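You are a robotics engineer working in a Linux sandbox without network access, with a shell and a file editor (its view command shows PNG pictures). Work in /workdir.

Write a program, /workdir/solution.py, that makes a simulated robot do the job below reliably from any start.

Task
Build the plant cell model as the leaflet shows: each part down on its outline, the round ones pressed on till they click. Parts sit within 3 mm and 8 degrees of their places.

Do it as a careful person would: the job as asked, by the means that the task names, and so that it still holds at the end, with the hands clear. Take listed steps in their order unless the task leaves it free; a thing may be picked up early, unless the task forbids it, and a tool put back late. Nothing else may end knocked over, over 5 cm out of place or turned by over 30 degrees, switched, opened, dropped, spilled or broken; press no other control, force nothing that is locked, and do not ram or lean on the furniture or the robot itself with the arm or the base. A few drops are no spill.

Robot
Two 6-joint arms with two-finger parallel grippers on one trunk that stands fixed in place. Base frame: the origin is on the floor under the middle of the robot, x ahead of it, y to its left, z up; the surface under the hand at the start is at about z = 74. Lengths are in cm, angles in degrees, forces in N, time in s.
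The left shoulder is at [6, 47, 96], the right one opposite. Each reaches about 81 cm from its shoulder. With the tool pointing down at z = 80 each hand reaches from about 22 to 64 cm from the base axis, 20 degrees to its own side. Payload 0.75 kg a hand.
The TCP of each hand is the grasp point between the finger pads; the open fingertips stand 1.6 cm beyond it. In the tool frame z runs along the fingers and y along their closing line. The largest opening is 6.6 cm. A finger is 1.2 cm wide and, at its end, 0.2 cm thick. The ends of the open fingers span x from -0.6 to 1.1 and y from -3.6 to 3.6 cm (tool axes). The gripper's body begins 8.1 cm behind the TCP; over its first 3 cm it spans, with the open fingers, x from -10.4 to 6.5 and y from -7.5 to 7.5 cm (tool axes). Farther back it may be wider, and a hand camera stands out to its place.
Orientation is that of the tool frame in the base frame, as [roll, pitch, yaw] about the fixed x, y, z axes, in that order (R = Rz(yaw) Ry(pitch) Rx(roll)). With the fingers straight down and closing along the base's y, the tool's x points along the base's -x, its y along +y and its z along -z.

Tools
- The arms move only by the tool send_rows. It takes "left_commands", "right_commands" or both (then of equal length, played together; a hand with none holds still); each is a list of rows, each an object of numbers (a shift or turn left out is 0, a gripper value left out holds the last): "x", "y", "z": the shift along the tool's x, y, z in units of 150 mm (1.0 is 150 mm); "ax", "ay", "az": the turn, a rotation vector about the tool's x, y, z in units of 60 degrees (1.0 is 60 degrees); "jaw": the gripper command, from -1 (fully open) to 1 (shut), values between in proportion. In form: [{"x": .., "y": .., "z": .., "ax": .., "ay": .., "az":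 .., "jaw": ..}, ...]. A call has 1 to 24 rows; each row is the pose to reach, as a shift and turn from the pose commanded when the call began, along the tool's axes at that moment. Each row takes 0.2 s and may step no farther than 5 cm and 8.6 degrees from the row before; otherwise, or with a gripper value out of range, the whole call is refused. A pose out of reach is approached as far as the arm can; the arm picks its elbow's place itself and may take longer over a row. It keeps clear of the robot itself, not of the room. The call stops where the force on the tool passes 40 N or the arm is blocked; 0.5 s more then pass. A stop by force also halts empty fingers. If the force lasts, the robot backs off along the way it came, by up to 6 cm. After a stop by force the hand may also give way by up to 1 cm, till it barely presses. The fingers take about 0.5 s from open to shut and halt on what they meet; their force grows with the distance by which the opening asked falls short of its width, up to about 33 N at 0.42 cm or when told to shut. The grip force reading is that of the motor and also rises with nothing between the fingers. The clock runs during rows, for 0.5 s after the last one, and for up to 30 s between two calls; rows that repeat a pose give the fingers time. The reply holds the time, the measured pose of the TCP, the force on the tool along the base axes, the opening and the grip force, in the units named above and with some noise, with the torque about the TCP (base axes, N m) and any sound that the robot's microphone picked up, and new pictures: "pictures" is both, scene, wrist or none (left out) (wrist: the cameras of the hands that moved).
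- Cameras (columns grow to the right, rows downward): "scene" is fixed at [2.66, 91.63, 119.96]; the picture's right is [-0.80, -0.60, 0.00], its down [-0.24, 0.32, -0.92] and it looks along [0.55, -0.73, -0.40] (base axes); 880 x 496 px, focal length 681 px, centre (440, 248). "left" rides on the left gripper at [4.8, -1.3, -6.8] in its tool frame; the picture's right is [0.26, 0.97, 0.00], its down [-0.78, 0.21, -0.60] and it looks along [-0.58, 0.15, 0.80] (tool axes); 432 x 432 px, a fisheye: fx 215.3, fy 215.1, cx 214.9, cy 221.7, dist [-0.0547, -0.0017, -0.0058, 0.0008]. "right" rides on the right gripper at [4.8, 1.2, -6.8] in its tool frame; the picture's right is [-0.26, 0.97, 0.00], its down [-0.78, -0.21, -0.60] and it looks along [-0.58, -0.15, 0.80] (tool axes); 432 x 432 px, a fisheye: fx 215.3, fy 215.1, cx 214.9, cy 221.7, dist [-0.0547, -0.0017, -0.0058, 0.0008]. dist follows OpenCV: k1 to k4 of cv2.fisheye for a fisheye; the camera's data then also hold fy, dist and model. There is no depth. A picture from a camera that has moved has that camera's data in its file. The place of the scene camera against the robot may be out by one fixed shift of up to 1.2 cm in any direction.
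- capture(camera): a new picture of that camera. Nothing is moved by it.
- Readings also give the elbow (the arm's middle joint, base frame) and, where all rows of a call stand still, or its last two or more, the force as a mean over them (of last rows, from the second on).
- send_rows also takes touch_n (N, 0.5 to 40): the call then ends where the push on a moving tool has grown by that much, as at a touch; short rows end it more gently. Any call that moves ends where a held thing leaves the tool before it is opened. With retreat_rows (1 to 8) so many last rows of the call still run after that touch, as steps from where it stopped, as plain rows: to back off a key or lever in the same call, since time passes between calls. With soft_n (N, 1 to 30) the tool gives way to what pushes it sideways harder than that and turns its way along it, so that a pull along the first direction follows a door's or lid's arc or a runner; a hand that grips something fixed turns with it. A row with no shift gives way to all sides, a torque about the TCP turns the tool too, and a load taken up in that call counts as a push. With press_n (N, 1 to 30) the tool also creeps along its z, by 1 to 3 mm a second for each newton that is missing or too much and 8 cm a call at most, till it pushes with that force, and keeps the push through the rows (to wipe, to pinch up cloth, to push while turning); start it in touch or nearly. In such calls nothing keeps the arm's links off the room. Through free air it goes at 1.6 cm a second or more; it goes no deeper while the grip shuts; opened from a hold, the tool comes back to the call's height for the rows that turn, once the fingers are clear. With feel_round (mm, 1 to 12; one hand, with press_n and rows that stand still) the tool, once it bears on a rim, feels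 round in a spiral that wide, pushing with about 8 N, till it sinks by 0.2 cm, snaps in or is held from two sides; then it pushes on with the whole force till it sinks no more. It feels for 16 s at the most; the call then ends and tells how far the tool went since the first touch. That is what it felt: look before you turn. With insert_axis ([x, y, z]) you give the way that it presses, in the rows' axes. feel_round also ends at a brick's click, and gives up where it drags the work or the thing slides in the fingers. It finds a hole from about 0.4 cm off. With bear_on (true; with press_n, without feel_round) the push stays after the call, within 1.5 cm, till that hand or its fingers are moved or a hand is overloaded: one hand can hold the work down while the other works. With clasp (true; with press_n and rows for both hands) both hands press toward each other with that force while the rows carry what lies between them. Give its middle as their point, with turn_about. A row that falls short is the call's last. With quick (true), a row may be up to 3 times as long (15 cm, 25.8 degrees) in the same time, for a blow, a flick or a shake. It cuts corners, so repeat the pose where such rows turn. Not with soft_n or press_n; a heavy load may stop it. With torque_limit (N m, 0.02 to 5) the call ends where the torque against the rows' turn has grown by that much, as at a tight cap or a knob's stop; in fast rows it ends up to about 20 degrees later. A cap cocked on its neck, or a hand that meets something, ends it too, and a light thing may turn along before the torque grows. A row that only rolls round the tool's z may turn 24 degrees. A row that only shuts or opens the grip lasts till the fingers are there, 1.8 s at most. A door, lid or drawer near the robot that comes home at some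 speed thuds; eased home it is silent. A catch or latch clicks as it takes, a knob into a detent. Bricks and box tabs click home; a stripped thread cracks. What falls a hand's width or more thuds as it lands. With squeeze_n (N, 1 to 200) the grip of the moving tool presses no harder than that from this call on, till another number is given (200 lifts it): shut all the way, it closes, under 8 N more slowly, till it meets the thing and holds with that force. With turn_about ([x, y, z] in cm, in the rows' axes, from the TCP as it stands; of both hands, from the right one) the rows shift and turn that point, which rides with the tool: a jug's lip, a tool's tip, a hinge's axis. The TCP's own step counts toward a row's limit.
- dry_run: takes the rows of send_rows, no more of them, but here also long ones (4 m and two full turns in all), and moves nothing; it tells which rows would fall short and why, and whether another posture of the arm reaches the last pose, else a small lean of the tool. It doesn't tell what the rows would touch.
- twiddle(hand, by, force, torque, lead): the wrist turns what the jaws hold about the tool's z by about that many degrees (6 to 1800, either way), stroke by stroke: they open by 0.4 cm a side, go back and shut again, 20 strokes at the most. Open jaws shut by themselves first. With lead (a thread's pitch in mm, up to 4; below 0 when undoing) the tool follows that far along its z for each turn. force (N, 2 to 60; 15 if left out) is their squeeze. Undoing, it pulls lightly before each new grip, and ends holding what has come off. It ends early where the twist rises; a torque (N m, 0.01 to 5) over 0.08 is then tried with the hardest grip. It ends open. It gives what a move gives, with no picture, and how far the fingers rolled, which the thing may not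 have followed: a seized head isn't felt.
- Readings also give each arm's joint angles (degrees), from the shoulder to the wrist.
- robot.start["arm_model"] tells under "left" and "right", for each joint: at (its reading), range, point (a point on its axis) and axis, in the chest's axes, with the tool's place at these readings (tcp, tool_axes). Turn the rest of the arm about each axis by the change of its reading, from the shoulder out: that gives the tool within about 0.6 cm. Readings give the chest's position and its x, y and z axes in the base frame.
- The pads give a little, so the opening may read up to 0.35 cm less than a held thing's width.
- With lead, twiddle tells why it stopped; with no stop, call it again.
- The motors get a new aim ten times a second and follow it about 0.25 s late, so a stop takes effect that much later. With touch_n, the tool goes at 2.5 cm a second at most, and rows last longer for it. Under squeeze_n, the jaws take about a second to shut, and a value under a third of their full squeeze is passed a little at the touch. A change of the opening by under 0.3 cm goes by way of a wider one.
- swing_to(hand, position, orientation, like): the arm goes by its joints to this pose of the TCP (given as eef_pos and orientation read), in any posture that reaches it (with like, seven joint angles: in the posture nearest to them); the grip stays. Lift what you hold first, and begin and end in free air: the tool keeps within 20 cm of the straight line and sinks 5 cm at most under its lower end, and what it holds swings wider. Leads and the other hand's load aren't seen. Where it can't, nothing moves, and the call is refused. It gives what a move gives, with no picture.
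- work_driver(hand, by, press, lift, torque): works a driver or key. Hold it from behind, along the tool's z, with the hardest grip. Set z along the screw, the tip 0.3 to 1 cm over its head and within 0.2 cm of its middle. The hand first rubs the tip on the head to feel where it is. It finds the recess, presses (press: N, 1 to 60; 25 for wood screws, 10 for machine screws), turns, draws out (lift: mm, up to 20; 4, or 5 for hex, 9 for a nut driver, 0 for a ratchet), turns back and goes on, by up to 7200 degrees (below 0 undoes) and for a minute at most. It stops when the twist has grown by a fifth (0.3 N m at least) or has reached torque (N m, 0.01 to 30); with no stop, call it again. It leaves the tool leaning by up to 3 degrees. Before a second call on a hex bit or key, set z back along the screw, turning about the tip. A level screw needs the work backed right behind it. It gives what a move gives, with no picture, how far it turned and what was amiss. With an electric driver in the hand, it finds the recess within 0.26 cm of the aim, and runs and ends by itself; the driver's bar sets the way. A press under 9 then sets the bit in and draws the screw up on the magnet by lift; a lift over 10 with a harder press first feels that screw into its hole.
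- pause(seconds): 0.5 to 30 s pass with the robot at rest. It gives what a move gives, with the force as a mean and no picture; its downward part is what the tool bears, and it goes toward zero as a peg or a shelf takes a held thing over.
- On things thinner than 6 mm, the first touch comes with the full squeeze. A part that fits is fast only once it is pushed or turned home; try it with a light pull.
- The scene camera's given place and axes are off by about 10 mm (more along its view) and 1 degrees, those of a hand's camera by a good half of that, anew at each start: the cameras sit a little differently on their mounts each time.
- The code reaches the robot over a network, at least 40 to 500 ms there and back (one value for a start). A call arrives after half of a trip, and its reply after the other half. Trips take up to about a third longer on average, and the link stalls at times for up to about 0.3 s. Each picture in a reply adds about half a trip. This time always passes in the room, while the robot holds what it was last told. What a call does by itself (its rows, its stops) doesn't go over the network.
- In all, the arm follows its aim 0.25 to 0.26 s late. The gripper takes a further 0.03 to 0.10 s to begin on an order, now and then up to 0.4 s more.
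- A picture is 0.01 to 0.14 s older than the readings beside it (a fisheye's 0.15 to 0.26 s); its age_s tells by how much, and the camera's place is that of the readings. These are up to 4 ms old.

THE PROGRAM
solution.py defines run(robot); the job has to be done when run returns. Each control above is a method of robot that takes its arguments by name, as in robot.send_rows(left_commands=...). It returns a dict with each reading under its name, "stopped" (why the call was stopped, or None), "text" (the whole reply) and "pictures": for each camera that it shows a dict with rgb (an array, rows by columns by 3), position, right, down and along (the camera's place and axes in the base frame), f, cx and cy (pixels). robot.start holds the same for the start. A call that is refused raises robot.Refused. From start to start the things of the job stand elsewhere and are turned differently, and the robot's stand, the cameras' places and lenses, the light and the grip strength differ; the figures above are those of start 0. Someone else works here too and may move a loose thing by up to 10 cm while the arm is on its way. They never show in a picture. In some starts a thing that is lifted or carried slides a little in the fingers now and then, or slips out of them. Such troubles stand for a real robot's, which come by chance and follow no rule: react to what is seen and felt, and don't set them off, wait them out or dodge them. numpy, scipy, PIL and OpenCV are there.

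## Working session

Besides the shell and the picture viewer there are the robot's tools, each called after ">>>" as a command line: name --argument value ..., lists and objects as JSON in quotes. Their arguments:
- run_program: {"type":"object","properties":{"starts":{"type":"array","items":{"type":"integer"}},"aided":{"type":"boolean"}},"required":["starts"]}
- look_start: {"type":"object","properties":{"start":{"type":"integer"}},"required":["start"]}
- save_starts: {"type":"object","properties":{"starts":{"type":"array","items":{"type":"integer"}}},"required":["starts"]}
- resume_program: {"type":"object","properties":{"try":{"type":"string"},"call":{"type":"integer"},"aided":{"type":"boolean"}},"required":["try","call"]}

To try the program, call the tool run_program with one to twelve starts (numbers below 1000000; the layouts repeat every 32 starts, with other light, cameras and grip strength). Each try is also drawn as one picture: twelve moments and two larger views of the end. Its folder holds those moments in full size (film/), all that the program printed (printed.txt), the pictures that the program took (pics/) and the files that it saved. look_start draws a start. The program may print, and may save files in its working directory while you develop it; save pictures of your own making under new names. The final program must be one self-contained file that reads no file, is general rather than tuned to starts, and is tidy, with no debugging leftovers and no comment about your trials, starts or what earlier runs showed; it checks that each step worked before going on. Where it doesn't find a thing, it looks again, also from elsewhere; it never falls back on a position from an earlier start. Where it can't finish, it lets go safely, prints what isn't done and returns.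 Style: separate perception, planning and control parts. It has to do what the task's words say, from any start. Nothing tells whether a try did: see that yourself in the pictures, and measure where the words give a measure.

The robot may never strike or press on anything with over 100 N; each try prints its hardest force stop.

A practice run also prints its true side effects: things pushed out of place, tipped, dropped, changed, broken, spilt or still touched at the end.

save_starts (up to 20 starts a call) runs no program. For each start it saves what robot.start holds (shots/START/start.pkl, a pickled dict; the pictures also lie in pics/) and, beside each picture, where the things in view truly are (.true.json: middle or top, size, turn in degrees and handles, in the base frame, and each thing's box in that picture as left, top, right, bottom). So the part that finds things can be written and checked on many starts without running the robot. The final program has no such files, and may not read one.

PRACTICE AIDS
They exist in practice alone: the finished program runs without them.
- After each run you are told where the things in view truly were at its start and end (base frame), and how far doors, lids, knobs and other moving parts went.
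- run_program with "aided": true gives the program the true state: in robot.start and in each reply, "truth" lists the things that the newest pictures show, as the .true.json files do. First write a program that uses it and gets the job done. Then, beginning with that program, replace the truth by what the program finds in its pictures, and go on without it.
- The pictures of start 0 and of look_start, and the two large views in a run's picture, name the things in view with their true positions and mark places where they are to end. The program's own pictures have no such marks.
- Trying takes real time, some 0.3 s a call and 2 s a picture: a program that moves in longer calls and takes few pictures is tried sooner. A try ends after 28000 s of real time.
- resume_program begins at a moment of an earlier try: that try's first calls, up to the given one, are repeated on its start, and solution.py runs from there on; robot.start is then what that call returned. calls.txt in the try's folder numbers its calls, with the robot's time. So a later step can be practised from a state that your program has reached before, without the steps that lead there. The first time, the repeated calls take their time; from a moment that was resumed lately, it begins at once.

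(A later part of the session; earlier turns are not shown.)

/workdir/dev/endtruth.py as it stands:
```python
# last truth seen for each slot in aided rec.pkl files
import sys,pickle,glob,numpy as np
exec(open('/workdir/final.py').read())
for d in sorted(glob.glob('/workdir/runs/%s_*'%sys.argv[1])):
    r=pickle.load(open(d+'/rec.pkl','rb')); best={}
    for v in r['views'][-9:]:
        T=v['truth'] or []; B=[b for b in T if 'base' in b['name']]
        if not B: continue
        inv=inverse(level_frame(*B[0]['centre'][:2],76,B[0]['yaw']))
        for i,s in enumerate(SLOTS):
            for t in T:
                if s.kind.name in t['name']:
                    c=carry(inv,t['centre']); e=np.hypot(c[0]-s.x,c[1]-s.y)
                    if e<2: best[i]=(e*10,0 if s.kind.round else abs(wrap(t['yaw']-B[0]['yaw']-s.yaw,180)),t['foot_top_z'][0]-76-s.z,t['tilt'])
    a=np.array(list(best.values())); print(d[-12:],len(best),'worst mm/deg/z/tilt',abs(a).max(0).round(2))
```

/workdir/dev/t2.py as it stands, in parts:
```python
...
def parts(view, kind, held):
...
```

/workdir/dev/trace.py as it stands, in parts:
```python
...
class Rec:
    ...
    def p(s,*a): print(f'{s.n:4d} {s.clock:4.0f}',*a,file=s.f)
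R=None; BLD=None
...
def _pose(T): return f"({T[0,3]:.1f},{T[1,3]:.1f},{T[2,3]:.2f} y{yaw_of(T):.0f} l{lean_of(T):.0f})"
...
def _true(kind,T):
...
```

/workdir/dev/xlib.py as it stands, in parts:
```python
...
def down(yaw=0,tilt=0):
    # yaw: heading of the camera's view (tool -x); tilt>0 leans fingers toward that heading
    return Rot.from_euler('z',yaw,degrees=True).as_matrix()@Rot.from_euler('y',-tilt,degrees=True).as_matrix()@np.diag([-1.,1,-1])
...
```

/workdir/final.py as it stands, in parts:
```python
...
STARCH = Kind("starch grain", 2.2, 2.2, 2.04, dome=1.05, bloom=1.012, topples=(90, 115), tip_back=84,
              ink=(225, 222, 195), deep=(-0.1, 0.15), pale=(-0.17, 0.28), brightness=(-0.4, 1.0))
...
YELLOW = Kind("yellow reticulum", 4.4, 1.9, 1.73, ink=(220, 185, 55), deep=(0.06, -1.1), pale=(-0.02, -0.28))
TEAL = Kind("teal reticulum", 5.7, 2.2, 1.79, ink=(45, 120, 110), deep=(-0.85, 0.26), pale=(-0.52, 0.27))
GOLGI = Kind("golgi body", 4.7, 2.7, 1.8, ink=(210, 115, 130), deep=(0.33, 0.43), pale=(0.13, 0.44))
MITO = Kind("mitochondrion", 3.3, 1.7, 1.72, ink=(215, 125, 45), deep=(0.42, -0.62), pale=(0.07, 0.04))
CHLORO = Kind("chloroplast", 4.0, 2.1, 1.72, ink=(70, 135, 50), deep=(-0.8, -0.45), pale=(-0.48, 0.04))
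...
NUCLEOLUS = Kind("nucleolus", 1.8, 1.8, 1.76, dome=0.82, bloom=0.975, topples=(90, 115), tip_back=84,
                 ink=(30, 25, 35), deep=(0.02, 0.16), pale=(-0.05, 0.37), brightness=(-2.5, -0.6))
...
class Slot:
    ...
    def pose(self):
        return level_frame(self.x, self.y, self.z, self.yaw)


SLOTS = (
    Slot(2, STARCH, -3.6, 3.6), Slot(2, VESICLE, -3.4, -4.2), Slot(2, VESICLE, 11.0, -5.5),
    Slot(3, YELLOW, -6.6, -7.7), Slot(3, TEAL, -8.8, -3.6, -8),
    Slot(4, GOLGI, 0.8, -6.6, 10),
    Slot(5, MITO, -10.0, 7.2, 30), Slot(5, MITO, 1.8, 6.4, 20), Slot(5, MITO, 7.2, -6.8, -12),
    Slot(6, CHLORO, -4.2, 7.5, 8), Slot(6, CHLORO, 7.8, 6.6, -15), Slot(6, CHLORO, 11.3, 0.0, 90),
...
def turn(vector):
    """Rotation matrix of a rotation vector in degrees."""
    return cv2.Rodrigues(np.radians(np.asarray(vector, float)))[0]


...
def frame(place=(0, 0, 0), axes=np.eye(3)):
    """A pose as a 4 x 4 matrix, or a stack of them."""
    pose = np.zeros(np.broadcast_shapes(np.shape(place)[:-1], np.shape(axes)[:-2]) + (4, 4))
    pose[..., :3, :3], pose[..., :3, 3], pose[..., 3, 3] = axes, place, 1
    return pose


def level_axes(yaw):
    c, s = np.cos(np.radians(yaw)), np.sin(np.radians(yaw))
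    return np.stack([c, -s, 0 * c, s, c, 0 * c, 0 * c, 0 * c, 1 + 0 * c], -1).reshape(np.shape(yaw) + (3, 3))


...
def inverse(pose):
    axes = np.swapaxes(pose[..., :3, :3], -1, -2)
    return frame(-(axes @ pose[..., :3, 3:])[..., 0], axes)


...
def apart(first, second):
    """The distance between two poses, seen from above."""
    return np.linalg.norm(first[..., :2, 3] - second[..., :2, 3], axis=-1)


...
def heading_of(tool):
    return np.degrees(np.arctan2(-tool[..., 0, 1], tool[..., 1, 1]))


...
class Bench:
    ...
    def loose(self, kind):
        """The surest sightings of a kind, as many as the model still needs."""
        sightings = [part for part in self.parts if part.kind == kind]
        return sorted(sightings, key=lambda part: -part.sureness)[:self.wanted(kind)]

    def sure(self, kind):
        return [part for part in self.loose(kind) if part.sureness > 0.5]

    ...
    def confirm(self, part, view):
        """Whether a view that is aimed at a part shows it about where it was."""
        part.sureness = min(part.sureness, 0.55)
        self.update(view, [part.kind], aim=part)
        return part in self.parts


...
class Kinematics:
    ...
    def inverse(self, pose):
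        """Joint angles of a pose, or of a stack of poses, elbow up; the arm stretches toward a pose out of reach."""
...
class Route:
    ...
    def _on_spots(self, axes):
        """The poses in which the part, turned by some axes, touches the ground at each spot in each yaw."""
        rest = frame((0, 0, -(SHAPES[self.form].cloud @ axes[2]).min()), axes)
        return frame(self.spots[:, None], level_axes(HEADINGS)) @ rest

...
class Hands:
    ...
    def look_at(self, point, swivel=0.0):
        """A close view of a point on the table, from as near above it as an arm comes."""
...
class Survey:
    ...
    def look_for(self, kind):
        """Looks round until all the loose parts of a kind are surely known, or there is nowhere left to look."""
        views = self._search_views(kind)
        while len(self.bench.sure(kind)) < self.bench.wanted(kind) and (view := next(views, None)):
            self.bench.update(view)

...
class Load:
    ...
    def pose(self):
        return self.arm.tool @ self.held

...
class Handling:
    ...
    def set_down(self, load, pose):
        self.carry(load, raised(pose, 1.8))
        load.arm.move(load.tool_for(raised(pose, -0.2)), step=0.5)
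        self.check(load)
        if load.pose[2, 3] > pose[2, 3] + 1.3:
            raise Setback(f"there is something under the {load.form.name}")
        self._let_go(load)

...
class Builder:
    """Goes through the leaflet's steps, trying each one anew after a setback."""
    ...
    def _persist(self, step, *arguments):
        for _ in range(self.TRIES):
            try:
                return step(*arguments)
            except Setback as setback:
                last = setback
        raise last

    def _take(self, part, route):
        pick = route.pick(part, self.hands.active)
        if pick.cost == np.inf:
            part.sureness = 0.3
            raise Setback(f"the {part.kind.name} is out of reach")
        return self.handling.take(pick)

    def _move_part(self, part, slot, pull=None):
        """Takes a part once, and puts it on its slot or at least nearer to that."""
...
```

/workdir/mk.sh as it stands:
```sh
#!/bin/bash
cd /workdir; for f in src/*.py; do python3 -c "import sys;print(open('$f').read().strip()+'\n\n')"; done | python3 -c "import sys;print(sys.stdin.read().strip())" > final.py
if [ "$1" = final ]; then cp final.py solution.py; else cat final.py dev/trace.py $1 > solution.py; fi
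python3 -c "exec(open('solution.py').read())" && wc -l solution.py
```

>>> run_program --starts '[26,58,90]' --aided true

```text
start 26: the program ran to its end; ended at 905 s after 492 calls; force stops 0; side effects: none; picture: runs/031_start26/film.png
truly, at the start (base frame, cm): cell base middle [51.8, 4.4, 75.3], turned -87.0 degrees; blue vacuole middle [57.5, -27.7, 75.9], turned -113.0 degrees; green chloroplast middle [48.7, -28.9, 75.5], turned -88.0 degrees; green chloroplast middle [51.3, 30.2, 75.5], turned 171.0 degrees; green chloroplast middle [46.2, -42.5, 74.9], turned -85.0 degrees; orange mitochondrion middle [34.1, 7.2, 74.9], turned 123.0 degrees; orange mitochondrion middle [30.3, -37.0, 74.9], turned -89.0 degrees; orange mitochondrion middle [73.5, 30.9, 74.9], turned 78.0 degrees; pink golgi body middle [34.3, -15.2, 74.9], turned 136.0 degrees; teal reticulum middle [58.9, 45.4, 74.9], turned 0.0 degrees; yellow reticulum middle [51.4, 37.3, 75.5], turned 76.0 degrees; purple nucleus middle [58.4, 31.2, 76.0], turned -6.0 degrees; red vesicle middle [37.2, 35.7, 74.8], turned -103.0 degrees; red vesicle middle [69.0, -39.8, 74.9], turned 127.0 degrees; white starch grain middle [50.4, -17.1, 75.6], turned 19.0 degrees; black nucleolus middle [39.1, 44.4, 74.8], turned 118.0 degrees
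truly, at the end (base frame, cm): cell base middle [37.4, 4.9, 75.3], turned -86.0 degrees; blue vacuole middle [37.7, 1.8, 77.3], turned -86.0 degrees; green chloroplast middle [44.6, -2.4, 76.9], turned 79.0 degrees; green chloroplast middle [44.6, 9.6, 76.9], turned 102.0 degrees; green chloroplast middle [38.3, -6.3, 76.9], turned -176.0 degrees; orange mitochondrion middle [43.9, 15.4, 76.9], turned -56.0 degrees; orange mitochondrion middle [31.2, -2.7, 76.9], turned -98.0 degrees; orange mitochondrion middle [43.9, 3.6, 76.9], turned 114.0 degrees; pink golgi body middle [31.0, 3.7, 76.9], turned -76.0 degrees; teal reticulum middle [33.2, 13.5, 76.9], turned 86.0 degrees; yellow reticulum middle [29.2, 10.9, 76.9], turned -86.0 degrees; purple nucleus middle [38.6, 13.6, 77.5], turned 103.0 degrees; red vesicle middle [33.0, 8.0, 76.9], turned -41.0 degrees; red vesicle middle [32.7, -6.4, 76.9], turned 52.0 degrees; white starch grain middle [40.7, 8.8, 77.0], turned 143.0 degrees; black nucleolus middle [38.6, 13.6, 79.1], turned -172.0 degrees

start 58: the program ran to its end; ended at 940 s after 516 calls; force stops 0; side effects: none; picture: runs/031_start58/film.png
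truly, at the start (base frame, cm): cell base middle [51.8, 4.4, 75.3], turned -87.0 degrees; blue vacuole middle [57.5, -27.7, 75.9], turned -113.0 degrees; green chloroplast middle [48.7, -28.9, 75.5], turned -88.0 degrees; green chloroplast middle [51.3, 30.2, 75.5], turned 171.0 degrees; green chloroplast middle [46.2, -42.5, 74.9], turned -85.0 degrees; orange mitochondrion middle [34.1, 7.2, 74.9], turned 123.0 degrees; orange mitochondrion middle [30.3, -37.0, 74.9], turned -89.0 degrees; orange mitochondrion middle [73.5, 30.9, 74.9], turned 78.0 degrees; pink golgi body middle [34.3, -15.2, 74.9], turned 136.0 degrees; teal reticulum middle [58.9, 45.4, 74.9], turned 0.0 degrees; yellow reticulum middle [51.4, 37.3, 75.5], turned 76.0 degrees; purple nucleus middle [58.4, 31.2, 76.0], turned -6.0 degrees; red vesicle middle [37.2, 35.7, 74.8], turned -103.0 degrees; red vesicle middle [69.0, -39.8, 74.9], turned 127.0 degrees; white starch grain middle [50.4, -17.1, 75.6], turned 19.0 degrees; black nucleolus middle [39.1, 44.4, 74.8], turned 118.0 degrees
truly, at the end (base frame, cm): cell base middle [37.4, 5.0, 75.3], turned -86.0 degrees; blue vacuole middle [37.7, 1.8, 77.3], turned -86.0 degrees; green chloroplast middle [44.5, -2.4, 76.9], turned 79.0 degrees; green chloroplast middle [44.6, 9.6, 76.9], turned 101.0 degrees; green chloroplast middle [38.2, -6.3, 76.9], turned -176.0 degrees; orange mitochondrion middle [43.8, 15.4, 76.9], turned -56.0 degrees; orange mitochondrion middle [31.1, -2.7, 76.9], turned -98.0 degrees; orange mitochondrion middle [43.9, 3.6, 76.9], turned 114.0 degrees; pink golgi body middle [30.9, 3.7, 76.9], turned -75.0 degrees; teal reticulum middle [33.2, 13.5, 76.9], turned 86.0 degrees; yellow reticulum middle [29.2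, 11.0, 76.9], turned -86.0 degrees; purple nucleus middle [38.6, 13.7, 77.5], turned -92.0 degrees; red vesicle middle [32.9, 8.0, 76.9], turned -109.0 degrees; red vesicle middle [32.7, -6.4, 76.9], turned 62.0 degrees; white starch grain middle [40.7, 8.8, 77.0], turned -8.0 degrees; black nucleolus middle [38.6, 13.7, 79.1], turned 79.0 degrees

start 90: the program ran to its end; ended at 891 s after 505 calls; force stops 0; side effects: none; picture: runs/031_start90/film.png
truly, at the start (base frame, cm): cell base middle [51.8, 4.4, 75.3], turned -87.0 degrees; blue vacuole middle [57.5, -27.7, 75.9], turned -113.0 degrees; green chloroplast middle [48.7, -28.9, 75.5], turned -88.0 degrees; green chloroplast middle [51.3, 30.2, 75.5], turned 171.0 degrees; green chloroplast middle [46.2, -42.5, 74.9], turned -85.0 degrees; orange mitochondrion middle [34.1, 7.2, 74.9], turned 123.0 degrees; orange mitochondrion middle [30.3, -37.0, 74.9], turned -89.0 degrees; orange mitochondrion middle [73.5, 30.9, 74.9], turned 78.0 degrees; pink golgi body middle [34.3, -15.2, 74.9], turned 136.0 degrees; teal reticulum middle [58.9, 45.4, 74.9], turned 0.0 degrees; yellow reticulum middle [51.4, 37.3, 75.5], turned 76.0 degrees; purple nucleus middle [58.4, 31.2, 76.0], turned -6.0 degrees; red vesicle middle [37.2, 35.7, 74.8], turned -103.0 degrees; red vesicle middle [69.0, -39.8, 74.9], turned 127.0 degrees; white starch grain middle [50.4, -17.1, 75.6], turned 19.0 degrees; black nucleolus middle [39.1, 44.4, 74.8], turned 118.0 degrees
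truly, at the end (base frame, cm): cell base middle [37.3, 4.7, 75.3], turned -87.0 degrees; blue vacuole middle [37.5, 1.6, 77.3], turned -87.0 degrees; green chloroplast middle [44.4, -2.7, 76.9], turned 78.0 degrees; green chloroplast middle [44.6, 9.3, 76.9], turned 101.0 degrees; green chloroplast middle [38.0, -6.5, 76.9], turned -177.0 degrees; orange mitochondrion middle [44.0, 15.1, 76.9], turned -57.0 degrees; orange mitochondrion middle [31.0, -2.8, 76.9], turned -99.0 degrees; orange mitochondrion middle [43.9, 3.3, 76.9], turned 113.0 degrees; pink golgi body middle [30.9, 3.6, 76.9], turned -77.0 degrees; teal reticulum middle [33.3, 13.3, 76.9], turned 85.0 degrees; yellow reticulum middle [29.3, 10.9, 76.9], turned -87.0 degrees; purple nucleus middle [38.7, 13.4, 77.5], turned -163.0 degrees; red vesicle middle [33.0, 7.9, 76.9], turned -159.0 degrees; red vesicle middle [32.5, -6.6, 76.9], turned 117.0 degrees; white starch grain middle [40.7, 8.5, 77.0], turned -8.0 degrees; black nucleolus middle [38.7, 13.4, 79.1], turned 76.0 degrees
```

```bash
cd /workdir; python3 dev/endtruth.py 031; for s in 26 58 90; do grep -n "vesicl" runs/031_start$s/log.txt | head -3; grep -A32 -m1 "TAKE vesicle left\|TAKE ~" runs/031_start$s/log.txt | grep -v "settle\|inhand\|sight\|hover\|lower" | cut -c1-170; echo; done; grep -h "~" runs/031_*/log.txt | cut -c1-150; grep -h "SETBACK\|END" runs/031_*/log.txt
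```

```text
/031_start26 15 worst mm/deg/z/tilt [1.41 0.   0.   0.  ]
/031_start58 15 worst mm/deg/z/tilt [1.23 1.   0.   0.  ]
/031_start90 15 worst mm/deg/z/tilt [1.56 0.   0.   0.  ]
7:  44  103    vesicl (68.8,-39.9,74.23 y-10 l0)1.00 (37.1,35.6,74.29 y-0 l0)0.94
48:  98  208 TAKE vesicle left (37.3,35.4,73.93 y-0 l0) h-0 t0 skew 0 gap 3.6/0.38 cost 0.0
49: 101  216 SETBACK take the vesicle doesn't rest as it seemed to
  98  208 TAKE vesicle left (37.3,35.4,73.93 y-0 l0) h-0 t0 skew 0 gap 3.6/0.38 cost 0.0
 101  216 SETBACK take the vesicle doesn't rest as it seemed to
 101  216 TAKE ~90vesicle left (37.2,35.6,73.92 y167 l0) h-13 t0 skew 0 gap 3.6/0.38 cost 6.5
 105  223     stand _surround [-0.05  0.02  0.01  0.32] 1.00 (37.3,35.5,73.90 y167 l0) TRUE [37.2, 35.7] z73.8 y-103 l90
 107  226     stand _close_on [-0.07 -0.01 -0.09  2.12] 1.00 (37.3,35.6,73.87 y169 l0) TRUE [37.2, 35.7] z73.9 y-102 l90
 108  227   held [0.24 0.01 2.05] gap 1.52
 108  227 SET (44.0,34.0,74.59 y60 l0) h-122 t-0
 113  239 TAKE ~90vesicle left (44.0,33.9,74.60 y60 l0) h-120 t35 skew 0 gap 3.6/0.38 cost 2.1
 117  245     stand _surround [-0.07  0.01  0.01 -0.39] 1.00 (44.0,33.9,74.47 y58 l0) TRUE [44.0, 34.1] z74.4 y148 l90
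 119  248     stand _close_on [-0.18 -0.01  0.07  0.86] 1.00 (43.9,33.8,74.57 y59 l0) TRUE [44.0, 34.1] z74.5 y152 l91
 120  250   held [0.7  0.01 1.95] gap 1.5
 120  250 SET (44.0,36.0,75.45 y165 l68) h-15 t-33
 125  263 TAKE vesicle left (45.2,35.7,74.60 y-105 l0) h-105 t0 skew 0 gap 3.6/0.38 cost 0.0
 129  270     stand _surround [-0.03  0.    0.09 -0.35] 1.00 (45.2,35.7,74.58 y-105 l0) TRUE [45.2, 35.8] z74.6 y179 l0
 131  273     stand _close_on [-0.1   0.01 -0.04 -0.19] 1.00 (45.3,35.8,74.55 y-105 l0) TRUE [45.3, 35.9] z74.6 y179 l0
 132  274   held [0.37 0.01 1.97] gap 1.5
 132  274 FIT 1 h35 t-0
 142  294    ! send_rows  snap
 144  297   OK 1 TRUE [33.2, 7.8] z77.3 y-42 l0 slot[0.21 0.21] 44
 144  297 TAKE vesicle right (68.8,-39.9,74.23 y-10 l0) h35 t25 skew 0 gap 3.6/0.38 cost 1.6
 149  308     stand _surround [ 0.05  0.07 -0.15  4.58] 0.94 (69.1,-39.9,74.00 y-6 l0) TRUE [69.0, -39.8] z74.0 y127 l0
 151  311     stand _close_on [-0.02  0.01  0.01 -0.27] 0.98 (69.2,-40.0,74.01 y-11 l0) TRUE [69.1, -39.9] z74.0 y127 l0
 152  313   held [0.89 0.02 2.26] gap 1.47
 152  313 FIT 2 h-40 t25

7:  44  104    vesicl (69.0,-40.0,74.06 y9 l0)1.00 (37.1,35.6,74.28 y-0 l0)0.81
40:  90  196 TAKE vesicle left (37.4,35.5,74.00 y-0 l0) h-0 t0 skew 0 gap 3.6/0.38 cost 0.0
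41:  93  204 SETBACK take the vesicle doesn't rest as it seemed to
  90  196 TAKE vesicle left (37.4,35.5,74.00 y-0 l0) h-0 t0 skew 0 gap 3.6/0.38 cost 0.0
  93  204 SETBACK take the vesicle doesn't rest as it seemed to
  93  204 TAKE ~90vesicle left (37.2,35.6,73.81 y167 l0) h-13 t0 skew 0 gap 3.6/0.38 cost 6.6
  97  212     stand _surround [-0.02  0.01  0.09  0.52] 1.00 (37.3,35.6,73.90 y167 l0) TRUE [37.2, 35.7] z73.8 y-103 l90
  99  214     stand _close_on [-0.08 -0.05 -0.05  3.48] 0.90 (37.4,35.6,73.91 y170 l0) TRUE [37.2, 35.7] z73.9 y-103 l90
 100  216   held [0.22 0.05 1.81] gap 1.51
 100  216 SET (44.0,34.0,74.59 y60 l0) h-124 t-0
 105  228 TAKE ~90vesicle left (44.0,34.0,74.60 y60 l0) h-120 t35 skew 0 gap 3.6/0.38 cost 2.1
 109  234     stand _surround [-0.03  0.01  0.09 -0.65] 1.00 (44.0,34.1,74.48 y56 l0) TRUE [44.0, 34.2] z74.5 y145 l90
 111  237     stand _close_on [-0.13 -0.08  0.01  0.24] 1.00 (44.0,34.0,74.52 y56 l0) TRUE [44.0, 34.2] z74.5 y148 l90
 112  239   held [0.66 0.08 1.83] gap 1.47
 112  239 SET (44.0,36.0,75.45 y165 l68) h-15 t-33
 117  251 TAKE vesicle left (45.1,35.7,74.60 y-105 l0) h-105 t0 skew 0 gap 3.6/0.38 cost 0.0
 121  258     stand _surround [ 0.02 -0.02  0.08 -0.69] 1.00 (45.2,35.6,74.53 y-106 l0) TRUE [45.1, 35.8] z74.6 y178 l0
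 123  261     stand _close_on [-0.22 -0.02  0.33 10.53] 0.94 (45.2,35.9,74.90 y-95 l0) TRUE [45.1, 35.8] z74.6 y178 l0
 125  264 SETBACK take the grip on the vesicle didn't hold
 125  264 TAKE vesicle left (45.2,35.9,74.90 y-105 l0) h-15 t0 skew -0 gap 3.6/0.38 cost 0.0
 129  272     stand _surround [-0.01 -0.04  0.12 -0.63] 0.97 (45.2,35.8,74.55 y-106 l0) TRUE [45.1, 35.8] z74.6 y178 l0
 131  274     stand _close_on [-0.03 -0.08  0.09  6.07] 1.00 (45.1,35.8,74.66 y-99 l0) TRUE [45.0, 35.9] z74.6 y178 l0
 132  276   held [0.37 0.03 1.75] gap 1.5
 132  276 FIT 1 h58 t-0
 144  296    ! send_rows  snap

7:  44   99    vesicl (68.9,-39.9,74.07 y0 l0)1.00 (37.0,35.6,74.27 y-0 l0)0.80
41:  93  195 TAKE vesicle left (37.2,35.5,73.96 y-0 l0) h-0 t0 skew 0 gap 3.6/0.38 cost 0.0
42:  96  203 SETBACK take the vesicle doesn't rest as it seemed to
  93  195 TAKE vesicle left (37.2,35.5,73.96 y-0 l0) h-0 t0 skew 0 gap 3.6/0.38 cost 0.0
  96  203 SETBACK take the vesicle doesn't rest as it seemed to
  96  203 TAKE ~90vesicle left (37.2,35.6,73.85 y167 l0) h-13 t0 skew 0 gap 3.6/0.38 cost 6.5
 100  209     stand _surround [-0.04 -0.    0.03 -0.63] 1.00 (37.3,35.6,73.86 y166 l0) TRUE [37.2, 35.7] z73.8 y-103 l90
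 103  213     stand _surround [-0.01 -0.01 -0.08  0.26] 1.00 (37.2,35.6,73.86 y166 l0) TRUE [37.2, 35.7] z73.8 y-103 l90
 105  215     stand _close_on [-0.11 -0.07 -0.05  2.01] 0.91 (37.3,35.6,73.85 y168 l0) TRUE [37.2, 35.7] z73.9 y-104 l90
 106  217   held [0.23 0.07 2.03] gap 1.49
 106  217 SET (44.0,34.0,74.59 y60 l0) h-123 t-0
 111  228 TAKE ~90vesicle left (44.0,33.9,74.60 y60 l0) h-120 t35 skew 0 gap 3.6/0.38 cost 2.1
 115  234     stand _surround [-0.03 -0.01  0.07 -0.88] 1.00 (44.0,34.0,74.51 y57 l0) TRUE [44.0, 34.1] z74.4 y147 l90
 117  237     stand _close_on [-0.17 -0.06 -0.04 -0.34] 1.00 (43.9,33.8,74.50 y57 l0) TRUE [44.0, 34.1] z74.5 y148 l90
 118  238   held [0.81 0.06 1.95] gap 1.5
 118  238 SET (44.0,36.0,75.45 y165 l68) h-15 t-33
 123  250 TAKE vesicle left (44.9,35.8,74.60 y-105 l0) h-105 t0 skew 0 gap 3.6/0.38 cost 0.0
 127  257     stand _surround [-0.01  0.04  0.07  1.47] 1.00 (45.1,35.7,74.54 y-104 l0) TRUE [45.0, 35.8] z74.6 y176 l0
 129  260     stand _close_on [-0.04  0.04  0.07 -5.95] 0.97 (45.1,35.8,74.64 y-111 l0) TRUE [45.0, 35.8] z74.6 y176 l0
 130  262   held [0.39 0.04 1.7 ] gap 1.46
 130  262 FIT 1 h-81 t0
 144  283    ! send_rows  snap
 146  286   OK 1 TRUE [33.2, 7.8] z77.3 y-160 l0 slot[0.18 0.16] -73
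 146  286 TAKE vesicle right (68.9,-39.9,74.07 y0 l0) h30 t25 skew 0 gap 3.6/0.38 cost 1.6

 101  216 TAKE ~90vesicle left (37.2,35.6,73.92 y167 l0) h-13 t0 skew 0 gap 3.6/0.38 cost 6.5
 113  239 TAKE ~90vesicle left (44.0,33.9,74.60 y60 l0) h-120 t35 skew 0 gap 3.6/0.38 cost 2.1
  93  204 TAKE ~90vesicle left (37.2,35.6,73.81 y167 l0) h-13 t0 skew 0 gap 3.6/0.38 cost 6.6
 105  228 TAKE ~90vesicle left (44.0,34.0,74.60 y60 l0) h-120 t35 skew 0 gap 3.6/0.38 cost 2.1
  96  203 TAKE ~90vesicle left (37.2,35.6,73.85 y167 l0) h-13 t0 skew 0 gap 3.6/0.38 cost 6.5
 111  228 TAKE ~90vesicle left (44.0,33.9,74.60 y60 l0) h-120 t35 skew 0 gap 3.6/0.38 cost 2.1
  47  113 SETBACK take the mitochondrion wasn't seen where it was
 101  216 SETBACK take the vesicle doesn't rest as it seemed to
 492  905 END placed 15 real 1281 cpu 50 pics 150
  93  204 SETBACK take the vesicle doesn't rest as it seemed to
 125  264 SETBACK take the grip on the vesicle didn't hold
 516  940 END placed 15 real 1312 cpu 48 pics 160
  96  203 SETBACK take the vesicle doesn't rest as it seemed to
 505  891 END placed 15 real 1224 cpu 48 pics 155
```

```bash
cd /workdir; mkdir -p dev/src_031; cp src/*.py dev/src_031/
cat > dev/topple.py <<'E'
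# ---- development only: topples parts, forgets them, and lets the normal code find and place them ----
LIMIT=1100
class Toppling(Righting):
    @property
    def _goals(self):
        vs=((0,68,0),) if self.form.tipped else ((0,68,0),(0,-68,0)) if self.form.round else ((68,0,0),(-68,0,0))
        g=np.concatenate([self._on_spots(turn(v)).reshape(-1,4,4) for v in vs])
        return g[self.keep[:len(g)]]
    keep=np.random.default_rng(1).random(200000)<.15
def topple(b,part):
    kind=part.kind; slot=[s for s in SLOTS if s.kind==kind][0]; was=part.form
    for _ in range(4):
        try:
            r=Toppling(b.arms,b.bench,slot,part.form,part); load=b._take(part,r)
        except Setback: continue
        if load.form.round: load.held=load.held@frame(axes=level_axes(heading_of(inverse(load.held))))
        put=r.put(load.arm,load.held,True)
        b.handling.set_down(load,put.pose); part=b.bench.parts[-1]
        if part.form!=was: R.p('TOPPLED',kind.name,part.form.tipped,_pose(part.pose)); return part
def _build(b):
    global BLD; BLD=b
    b._persist(b.hands.wake); b._persist(b.survey.calibrate); b._persist(b.survey.map_table); b._persist(b._bring_base_in_reach)
    rng=np.random.default_rng(int(abs(b.arms[0].joints).sum()*1000)%9999); down=[]
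    for i,kind in enumerate([(YELLOW,TEAL,GOLGI,MITO,CHLORO)[i] for i in rng.permutation(5)[:3]]+[STARCH,NUCLEOLUS]):
        try:
            part=topple(b,min(b.bench.sure(kind),key=lambda p:p.pose[0,3]))
            if part and i==0: part=topple(b,part) or part
            if part: down.append(part)
        except (Setback,ValueError) as e: R.p('HARNESS',e)
    b.bench.parts=[]; b.bench.vanished=[]; b._persist(b.survey.map_table)
    for old in down:
        kind=old.kind; slot=[s for s in SLOTS if s.kind==kind][0]; part=None; R.p('HARNESS now',kind.name,_pose(old.pose),_true(kind,old.pose))
        for i in range(10):
            try:
                b.survey.look_for(kind)
                ps=b.bench.loose(kind)
                if not ps: R.p('HARNESS none'); break
                part=part if part in ps else min(ps,key=lambda p:apart(p.pose,old.pose))
                if kind is NUCLEOLUS and i>1 and not part.form.tipped:
                    b.bench.confirm(part,b.hands.look_at(part.middle))
                    if not part.form.tipped: R.p('HARNESS upright',_true(kind,part.pose)); break
                b._move_part(part,slot); old=b.bench.parts[-1]
            except Setback as e: pass
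            if slot in b.bench.placed: break
        R.p('HARNESS done',kind.name,slot in b.bench.placed,i)
Builder.build=_build
E
./mk.sh dev/topple.py
```

```text
2710 solution.py
```

>>> run_program --starts '[1,4,7,10]' --aided true

```text
start 1: the program ran to its end; ended at 1116 s after 454 calls; force stops 0; side effects: none; picture: runs/032_start1/film.png
truly, at the start (base frame, cm): cell base middle [51.0, 3.0, 75.3], turned -90.0 degrees; blue vacuole middle [60.9, -30.6, 75.9], turned 81.0 degrees; green chloroplast middle [34.5, -29.2, 74.9], turned -179.0 degrees; green chloroplast middle [56.6, 23.6, 75.5], turned 9.0 degrees; green chloroplast middle [36.0, -18.5, 74.9], turned 33.0 degrees; orange mitochondrion middle [31.2, -4.8, 74.9], turned 148.0 degrees; orange mitochondrion middle [41.1, -40.5, 74.9], turned 1.0 degrees; orange mitochondrion middle [49.9, 44.5, 74.9], turned 155.0 degrees; pink golgi body middle [47.6, -21.2, 75.5], turned 19.0 degrees; teal reticulum middle [27.2, 31.5, 74.9], turned -89.0 degrees; yellow reticulum middle [66.6, 47.8, 74.9], turned 65.0 degrees; purple nucleus middle [72.4, 32.5, 75.4], turned 89.0 degrees; red vesicle middle [36.9, 18.0, 74.9], turned -103.0 degrees; red vesicle middle [54.1, -33.0, 75.5], turned -137.0 degrees; white starch grain middle [64.3, -14.1, 75.0], turned -156.0 degrees; black nucleolus middle [56.9, 34.4, 75.4], turned 162.0 degrees
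truly, at the end (base frame, cm): cell base middle [36.5, 3.3, 75.3], turned -89.0 degrees; blue vacuole middle [60.9, -30.6, 75.9], turned 81.0 degrees; green chloroplast middle [44.0, 7.6, 76.9], turned 99.0 degrees; green chloroplast middle [56.7, 23.7, 75.5], turned 9.0 degrees; green chloroplast middle [36.0, -18.5, 74.9], turned 33.0 degrees; orange mitochondrion middle [43.6, 13.4, 76.9], turned -59.0 degrees; orange mitochondrion middle [41.1, -40.5, 74.9], turned 1.0 degrees; orange mitochondrion middle [49.9, 44.5, 74.9], turned 155.0 degrees; pink golgi body middle [29.9, 2.5, 76.9], turned 101.0 degrees; teal reticulum middle [27.2, 31.5, 74.9], turned -89.0 degrees; purple nucleus middle [72.4, 32.5, 75.4], turned 89.0 degrees; red vesicle middle [37.8, 23.7, 74.9], turned 101.0 degrees; red vesicle middle [54.2, -33.0, 75.5], turned -137.0 degrees; white starch grain middle [40.1, 6.9, 77.0], turned -41.0 degrees; black nucleolus middle [48.3, 28.9, 75.4], turned -117.0 degrees; yellow face cloth middle [29.1, -67.0, 75.5]
Not in place: vesicle, vesicle, yellow reticulum, teal reticulum, mitochondrion, mitochondrion, chloroplast, chloroplast, nucleus, nucleolus, vacuole

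start 4: the program ran to its end; ended at 1078 s after 496 calls; force stops 0; side effects: none; picture: runs/032_start4/film.png
truly, at the start (base frame, cm): cell base middle [51.0, -7.0, 75.3], turned -90.0 degrees; blue vacuole middle [61.0, -39.8, 75.9], turned -88.0 degrees; green chloroplast middle [31.4, -37.8, 74.9], turned -11.0 degrees; green chloroplast middle [51.9, 25.9, 75.5], turned 119.0 degrees; green chloroplast middle [35.0, -18.5, 74.9], turned -126.0 degrees; orange mitochondrion middle [33.6, 18.8, 74.9], turned -99.0 degrees; orange mitochondrion middle [29.5, -30.6, 74.9], turned -99.0 degrees; orange mitochondrion middle [44.6, 14.6, 75.5], turned 132.0 degrees; pink golgi body middle [40.7, -50.7, 74.9], turned 15.0 degrees; teal reticulum middle [43.3, 27.1, 75.5], turned -88.0 degrees; yellow reticulum middle [29.9, 11.5, 74.9], turned 53.0 degrees; purple nucleus middle [60.4, 24.7, 76.0], turned 126.0 degrees; red vesicle middle [48.2, 31.6, 75.5], turned -170.0 degrees; red vesicle middle [65.5, -22.0, 74.9], turned 92.0 degrees; white starch grain middle [52.4, -27.6, 75.6], turned -48.0 degrees; black nucleolus middle [47.1, 24.2, 75.4], turned 152.0 degrees
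truly, at the end (base frame, cm): cell base middle [37.1, -7.3, 75.3], turned -90.0 degrees; blue vacuole middle [61.9, -39.4, 75.9], turned -88.0 degrees; green chloroplast middle [44.7, -3.2, 76.9], turned -82.0 degrees; green chloroplast middle [52.6, 25.9, 75.5], turned 119.0 degrees; green chloroplast middle [36.6, -27.7, 74.9], turned 151.0 degrees; orange mitochondrion middle [33.6, 18.8, 74.9], turned -99.0 degrees; orange mitochondrion middle [29.5, -30.6, 74.9], turned -99.0 degrees; orange mitochondrion middle [45.4, 14.6, 75.5], turned 132.0 degrees; pink golgi body middle [30.6, -8.1, 76.9], turned -80.0 degrees; teal reticulum middle [44.0, 27.1, 75.5], turned -88.0 degrees; yellow reticulum middle [29.5, -0.7, 76.9], turned 90.0 degrees; purple nucleus middle [61.1, 24.7, 76.0], turned 126.0 degrees; red vesicle middle [48.9, 31.6, 75.5], turned -170.0 degrees; red vesicle middle [65.5, -22.0, 74.9], turned 92.0 degrees; white starch grain middle [44.8, -41.7, 75.7], turned -126.0 degrees; black nucleolus middle [44.0, 18.6, 75.4], turned 18.0 degrees
Not in place: starch grain, vesicle, vesicle, teal reticulum, mitochondrion, mitochondrion, mitochondrion, chloroplast, chloroplast, nucleus, nucleolus, vacuole

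start 7: the program ran to its end; ended at 945 s after 430 calls; force stops 0; side effects: none; picture: runs/032_start7/film.png
truly, at the start (base frame, cm): cell base middle [51.4, 1.8, 75.3], turned -90.0 degrees; blue vacuole middle [60.3, -29.7, 75.9], turned 82.0 degrees; green chloroplast middle [32.3, 4.0, 74.9], turned 114.0 degrees; green chloroplast middle [59.1, 34.4, 75.5], turned 156.0 degrees; green chloroplast middle [31.0, -34.7, 74.9], turned -61.0 degrees; orange mitochondrion middle [49.2, 40.8, 75.5], turned -27.0 degrees; orange mitochondrion middle [40.9, -39.5, 74.9], turned 62.0 degrees; orange mitochondrion middle [25.0, 25.4, 74.9], turned 31.0 degrees; pink golgi body middle [31.5, -10.6, 74.9], turned 90.0 degrees; teal reticulum middle [42.8, 51.1, 74.9], turned -98.0 degrees; yellow reticulum middle [38.6, 43.5, 74.9], turned 86.0 degrees; purple nucleus middle [59.5, 28.5, 76.0], turned -90.0 degrees; red vesicle middle [37.3, 10.0, 74.9], turned -65.0 degrees; red vesicle middle [55.5, -16.7, 75.5], turned 97.0 degrees; white starch grain middle [68.6, -38.7, 75.0], turned -50.0 degrees; black nucleolus middle [45.5, 26.3, 75.4], turned -42.0 degrees
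truly, at the end (base frame, cm): cell base middle [37.6, 2.3, 75.3], turned -90.0 degrees; blue vacuole middle [61.0, -29.6, 75.9], turned 82.0 degrees; green chloroplast middle [36.5, -21.9, 74.9], turned -1.0 degrees; green chloroplast middle [59.1, 34.4, 75.5], turned 156.0 degrees; green chloroplast middle [45.1, 6.5, 76.9], turned -82.0 degrees; orange mitochondrion middle [49.2, 40.8, 75.5], turned -27.0 degrees; orange mitochondrion middle [40.9, -39.5, 74.9], turned 62.0 degrees; orange mitochondrion middle [25.0, 25.4, 74.9], turned 31.0 degrees; pink golgi body middle [30.4, -18.0, 74.9], turned -62.0 degrees; teal reticulum middle [34.0, 11.1, 76.9], turned -98.0 degrees; yellow reticulum middle [29.9, 8.9, 76.9], turned 91.0 degrees; purple nucleus middle [59.5, 28.5, 76.0], turned -90.0 degrees; red vesicle middle [36.8, 21.9, 74.9], turned -110.0 degrees; red vesicle middle [55.5, -16.7, 75.5], turned 97.0 degrees; white starch grain middle [41.2, 5.9, 77.0], turned 154.0 degrees; black nucleolus middle [46.8, 35.1, 75.4], turned 168.0 degrees
Not in place: vesicle, vesicle, golgi body, mitochondrion, mitochondrion, mitochondrion, chloroplast, chloroplast, nucleus, nucleolus, vacuole

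start 10: the program ran to its end; ended at 862 s after 404 calls; force stops 0; side effects: none; picture: runs/032_start10/film.png
truly, at the start (base frame, cm): cell base middle [52.7, -6.9, 75.3], turned -94.0 degrees; blue vacuole middle [57.0, -41.5, 75.9], turned -5.0 degrees; green chloroplast middle [60.5, -34.3, 75.5], turned -51.0 degrees; green chloroplast middle [49.6, 17.3, 75.5], turned -113.0 degrees; green chloroplast middle [65.2, -52.1, 74.9], turned 58.0 degrees; orange mitochondrion middle [68.8, 18.3, 74.9], turned -48.0 degrees; orange mitochondrion middle [41.0, -50.2, 74.9], turned 55.0 degrees; orange mitochondrion middle [59.2, 23.5, 75.5], turned -8.0 degrees; pink golgi body middle [57.4, -28.9, 75.5], turned 9.0 degrees; teal reticulum middle [48.5, 26.9, 75.5], turned -173.0 degrees; yellow reticulum middle [74.0, 23.7, 74.9], turned -107.0 degrees; purple nucleus middle [27.5, 16.3, 75.4], turned -117.0 degrees; red vesicle middle [54.8, 24.3, 75.5], turned 160.0 degrees; red vesicle middle [33.6, -43.7, 74.9], turned 110.0 degrees; white starch grain middle [33.1, -31.2, 75.0], turned 41.0 degrees; black nucleolus middle [35.5, -14.4, 74.8], turned -26.0 degrees
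truly, at the end (base frame, cm): cell base middle [37.6, -7.3, 75.3], turned -94.0 degrees; blue vacuole middle [57.2, -41.6, 75.9], turned -5.0 degrees; green chloroplast middle [45.4, -3.5, 76.9], turned -86.0 degrees; green chloroplast middle [49.6, 17.3, 75.5], turned -113.0 degrees; green chloroplast middle [65.2, -52.1, 74.9], turned 58.0 degrees; orange mitochondrion middle [68.8, 18.3, 74.9], turned -48.0 degrees; orange mitochondrion middle [45.4, 2.2, 76.9], turned -64.0 degrees; pink golgi body middle [57.6, -29.0, 75.5], turned 9.0 degrees; teal reticulum middle [48.5, 26.9, 75.5], turned -173.0 degrees; yellow reticulum middle [30.4, -0.2, 76.9], turned -94.0 degrees; purple nucleus middle [27.5, 16.3, 75.4], turned -117.0 degrees; red vesicle middle [54.8, 24.3, 75.5], turned 161.0 degrees; red vesicle middle [33.6, -43.7, 74.9], turned 110.0 degrees; white starch grain middle [27.0, -36.7, 75.0], turned 41.0 degrees; black nucleolus middle [44.8, -28.4, 75.4], turned 105.0 degrees; parts board middle [52.3, -36.7, 74.5], turned -90.0 degrees
Not in place: starch grain, vesicle, vesicle, teal reticulum, golgi body, mitochondrion, mitochondrion, chloroplast, chloroplast, nucleus, nucleolus, vacuole
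```

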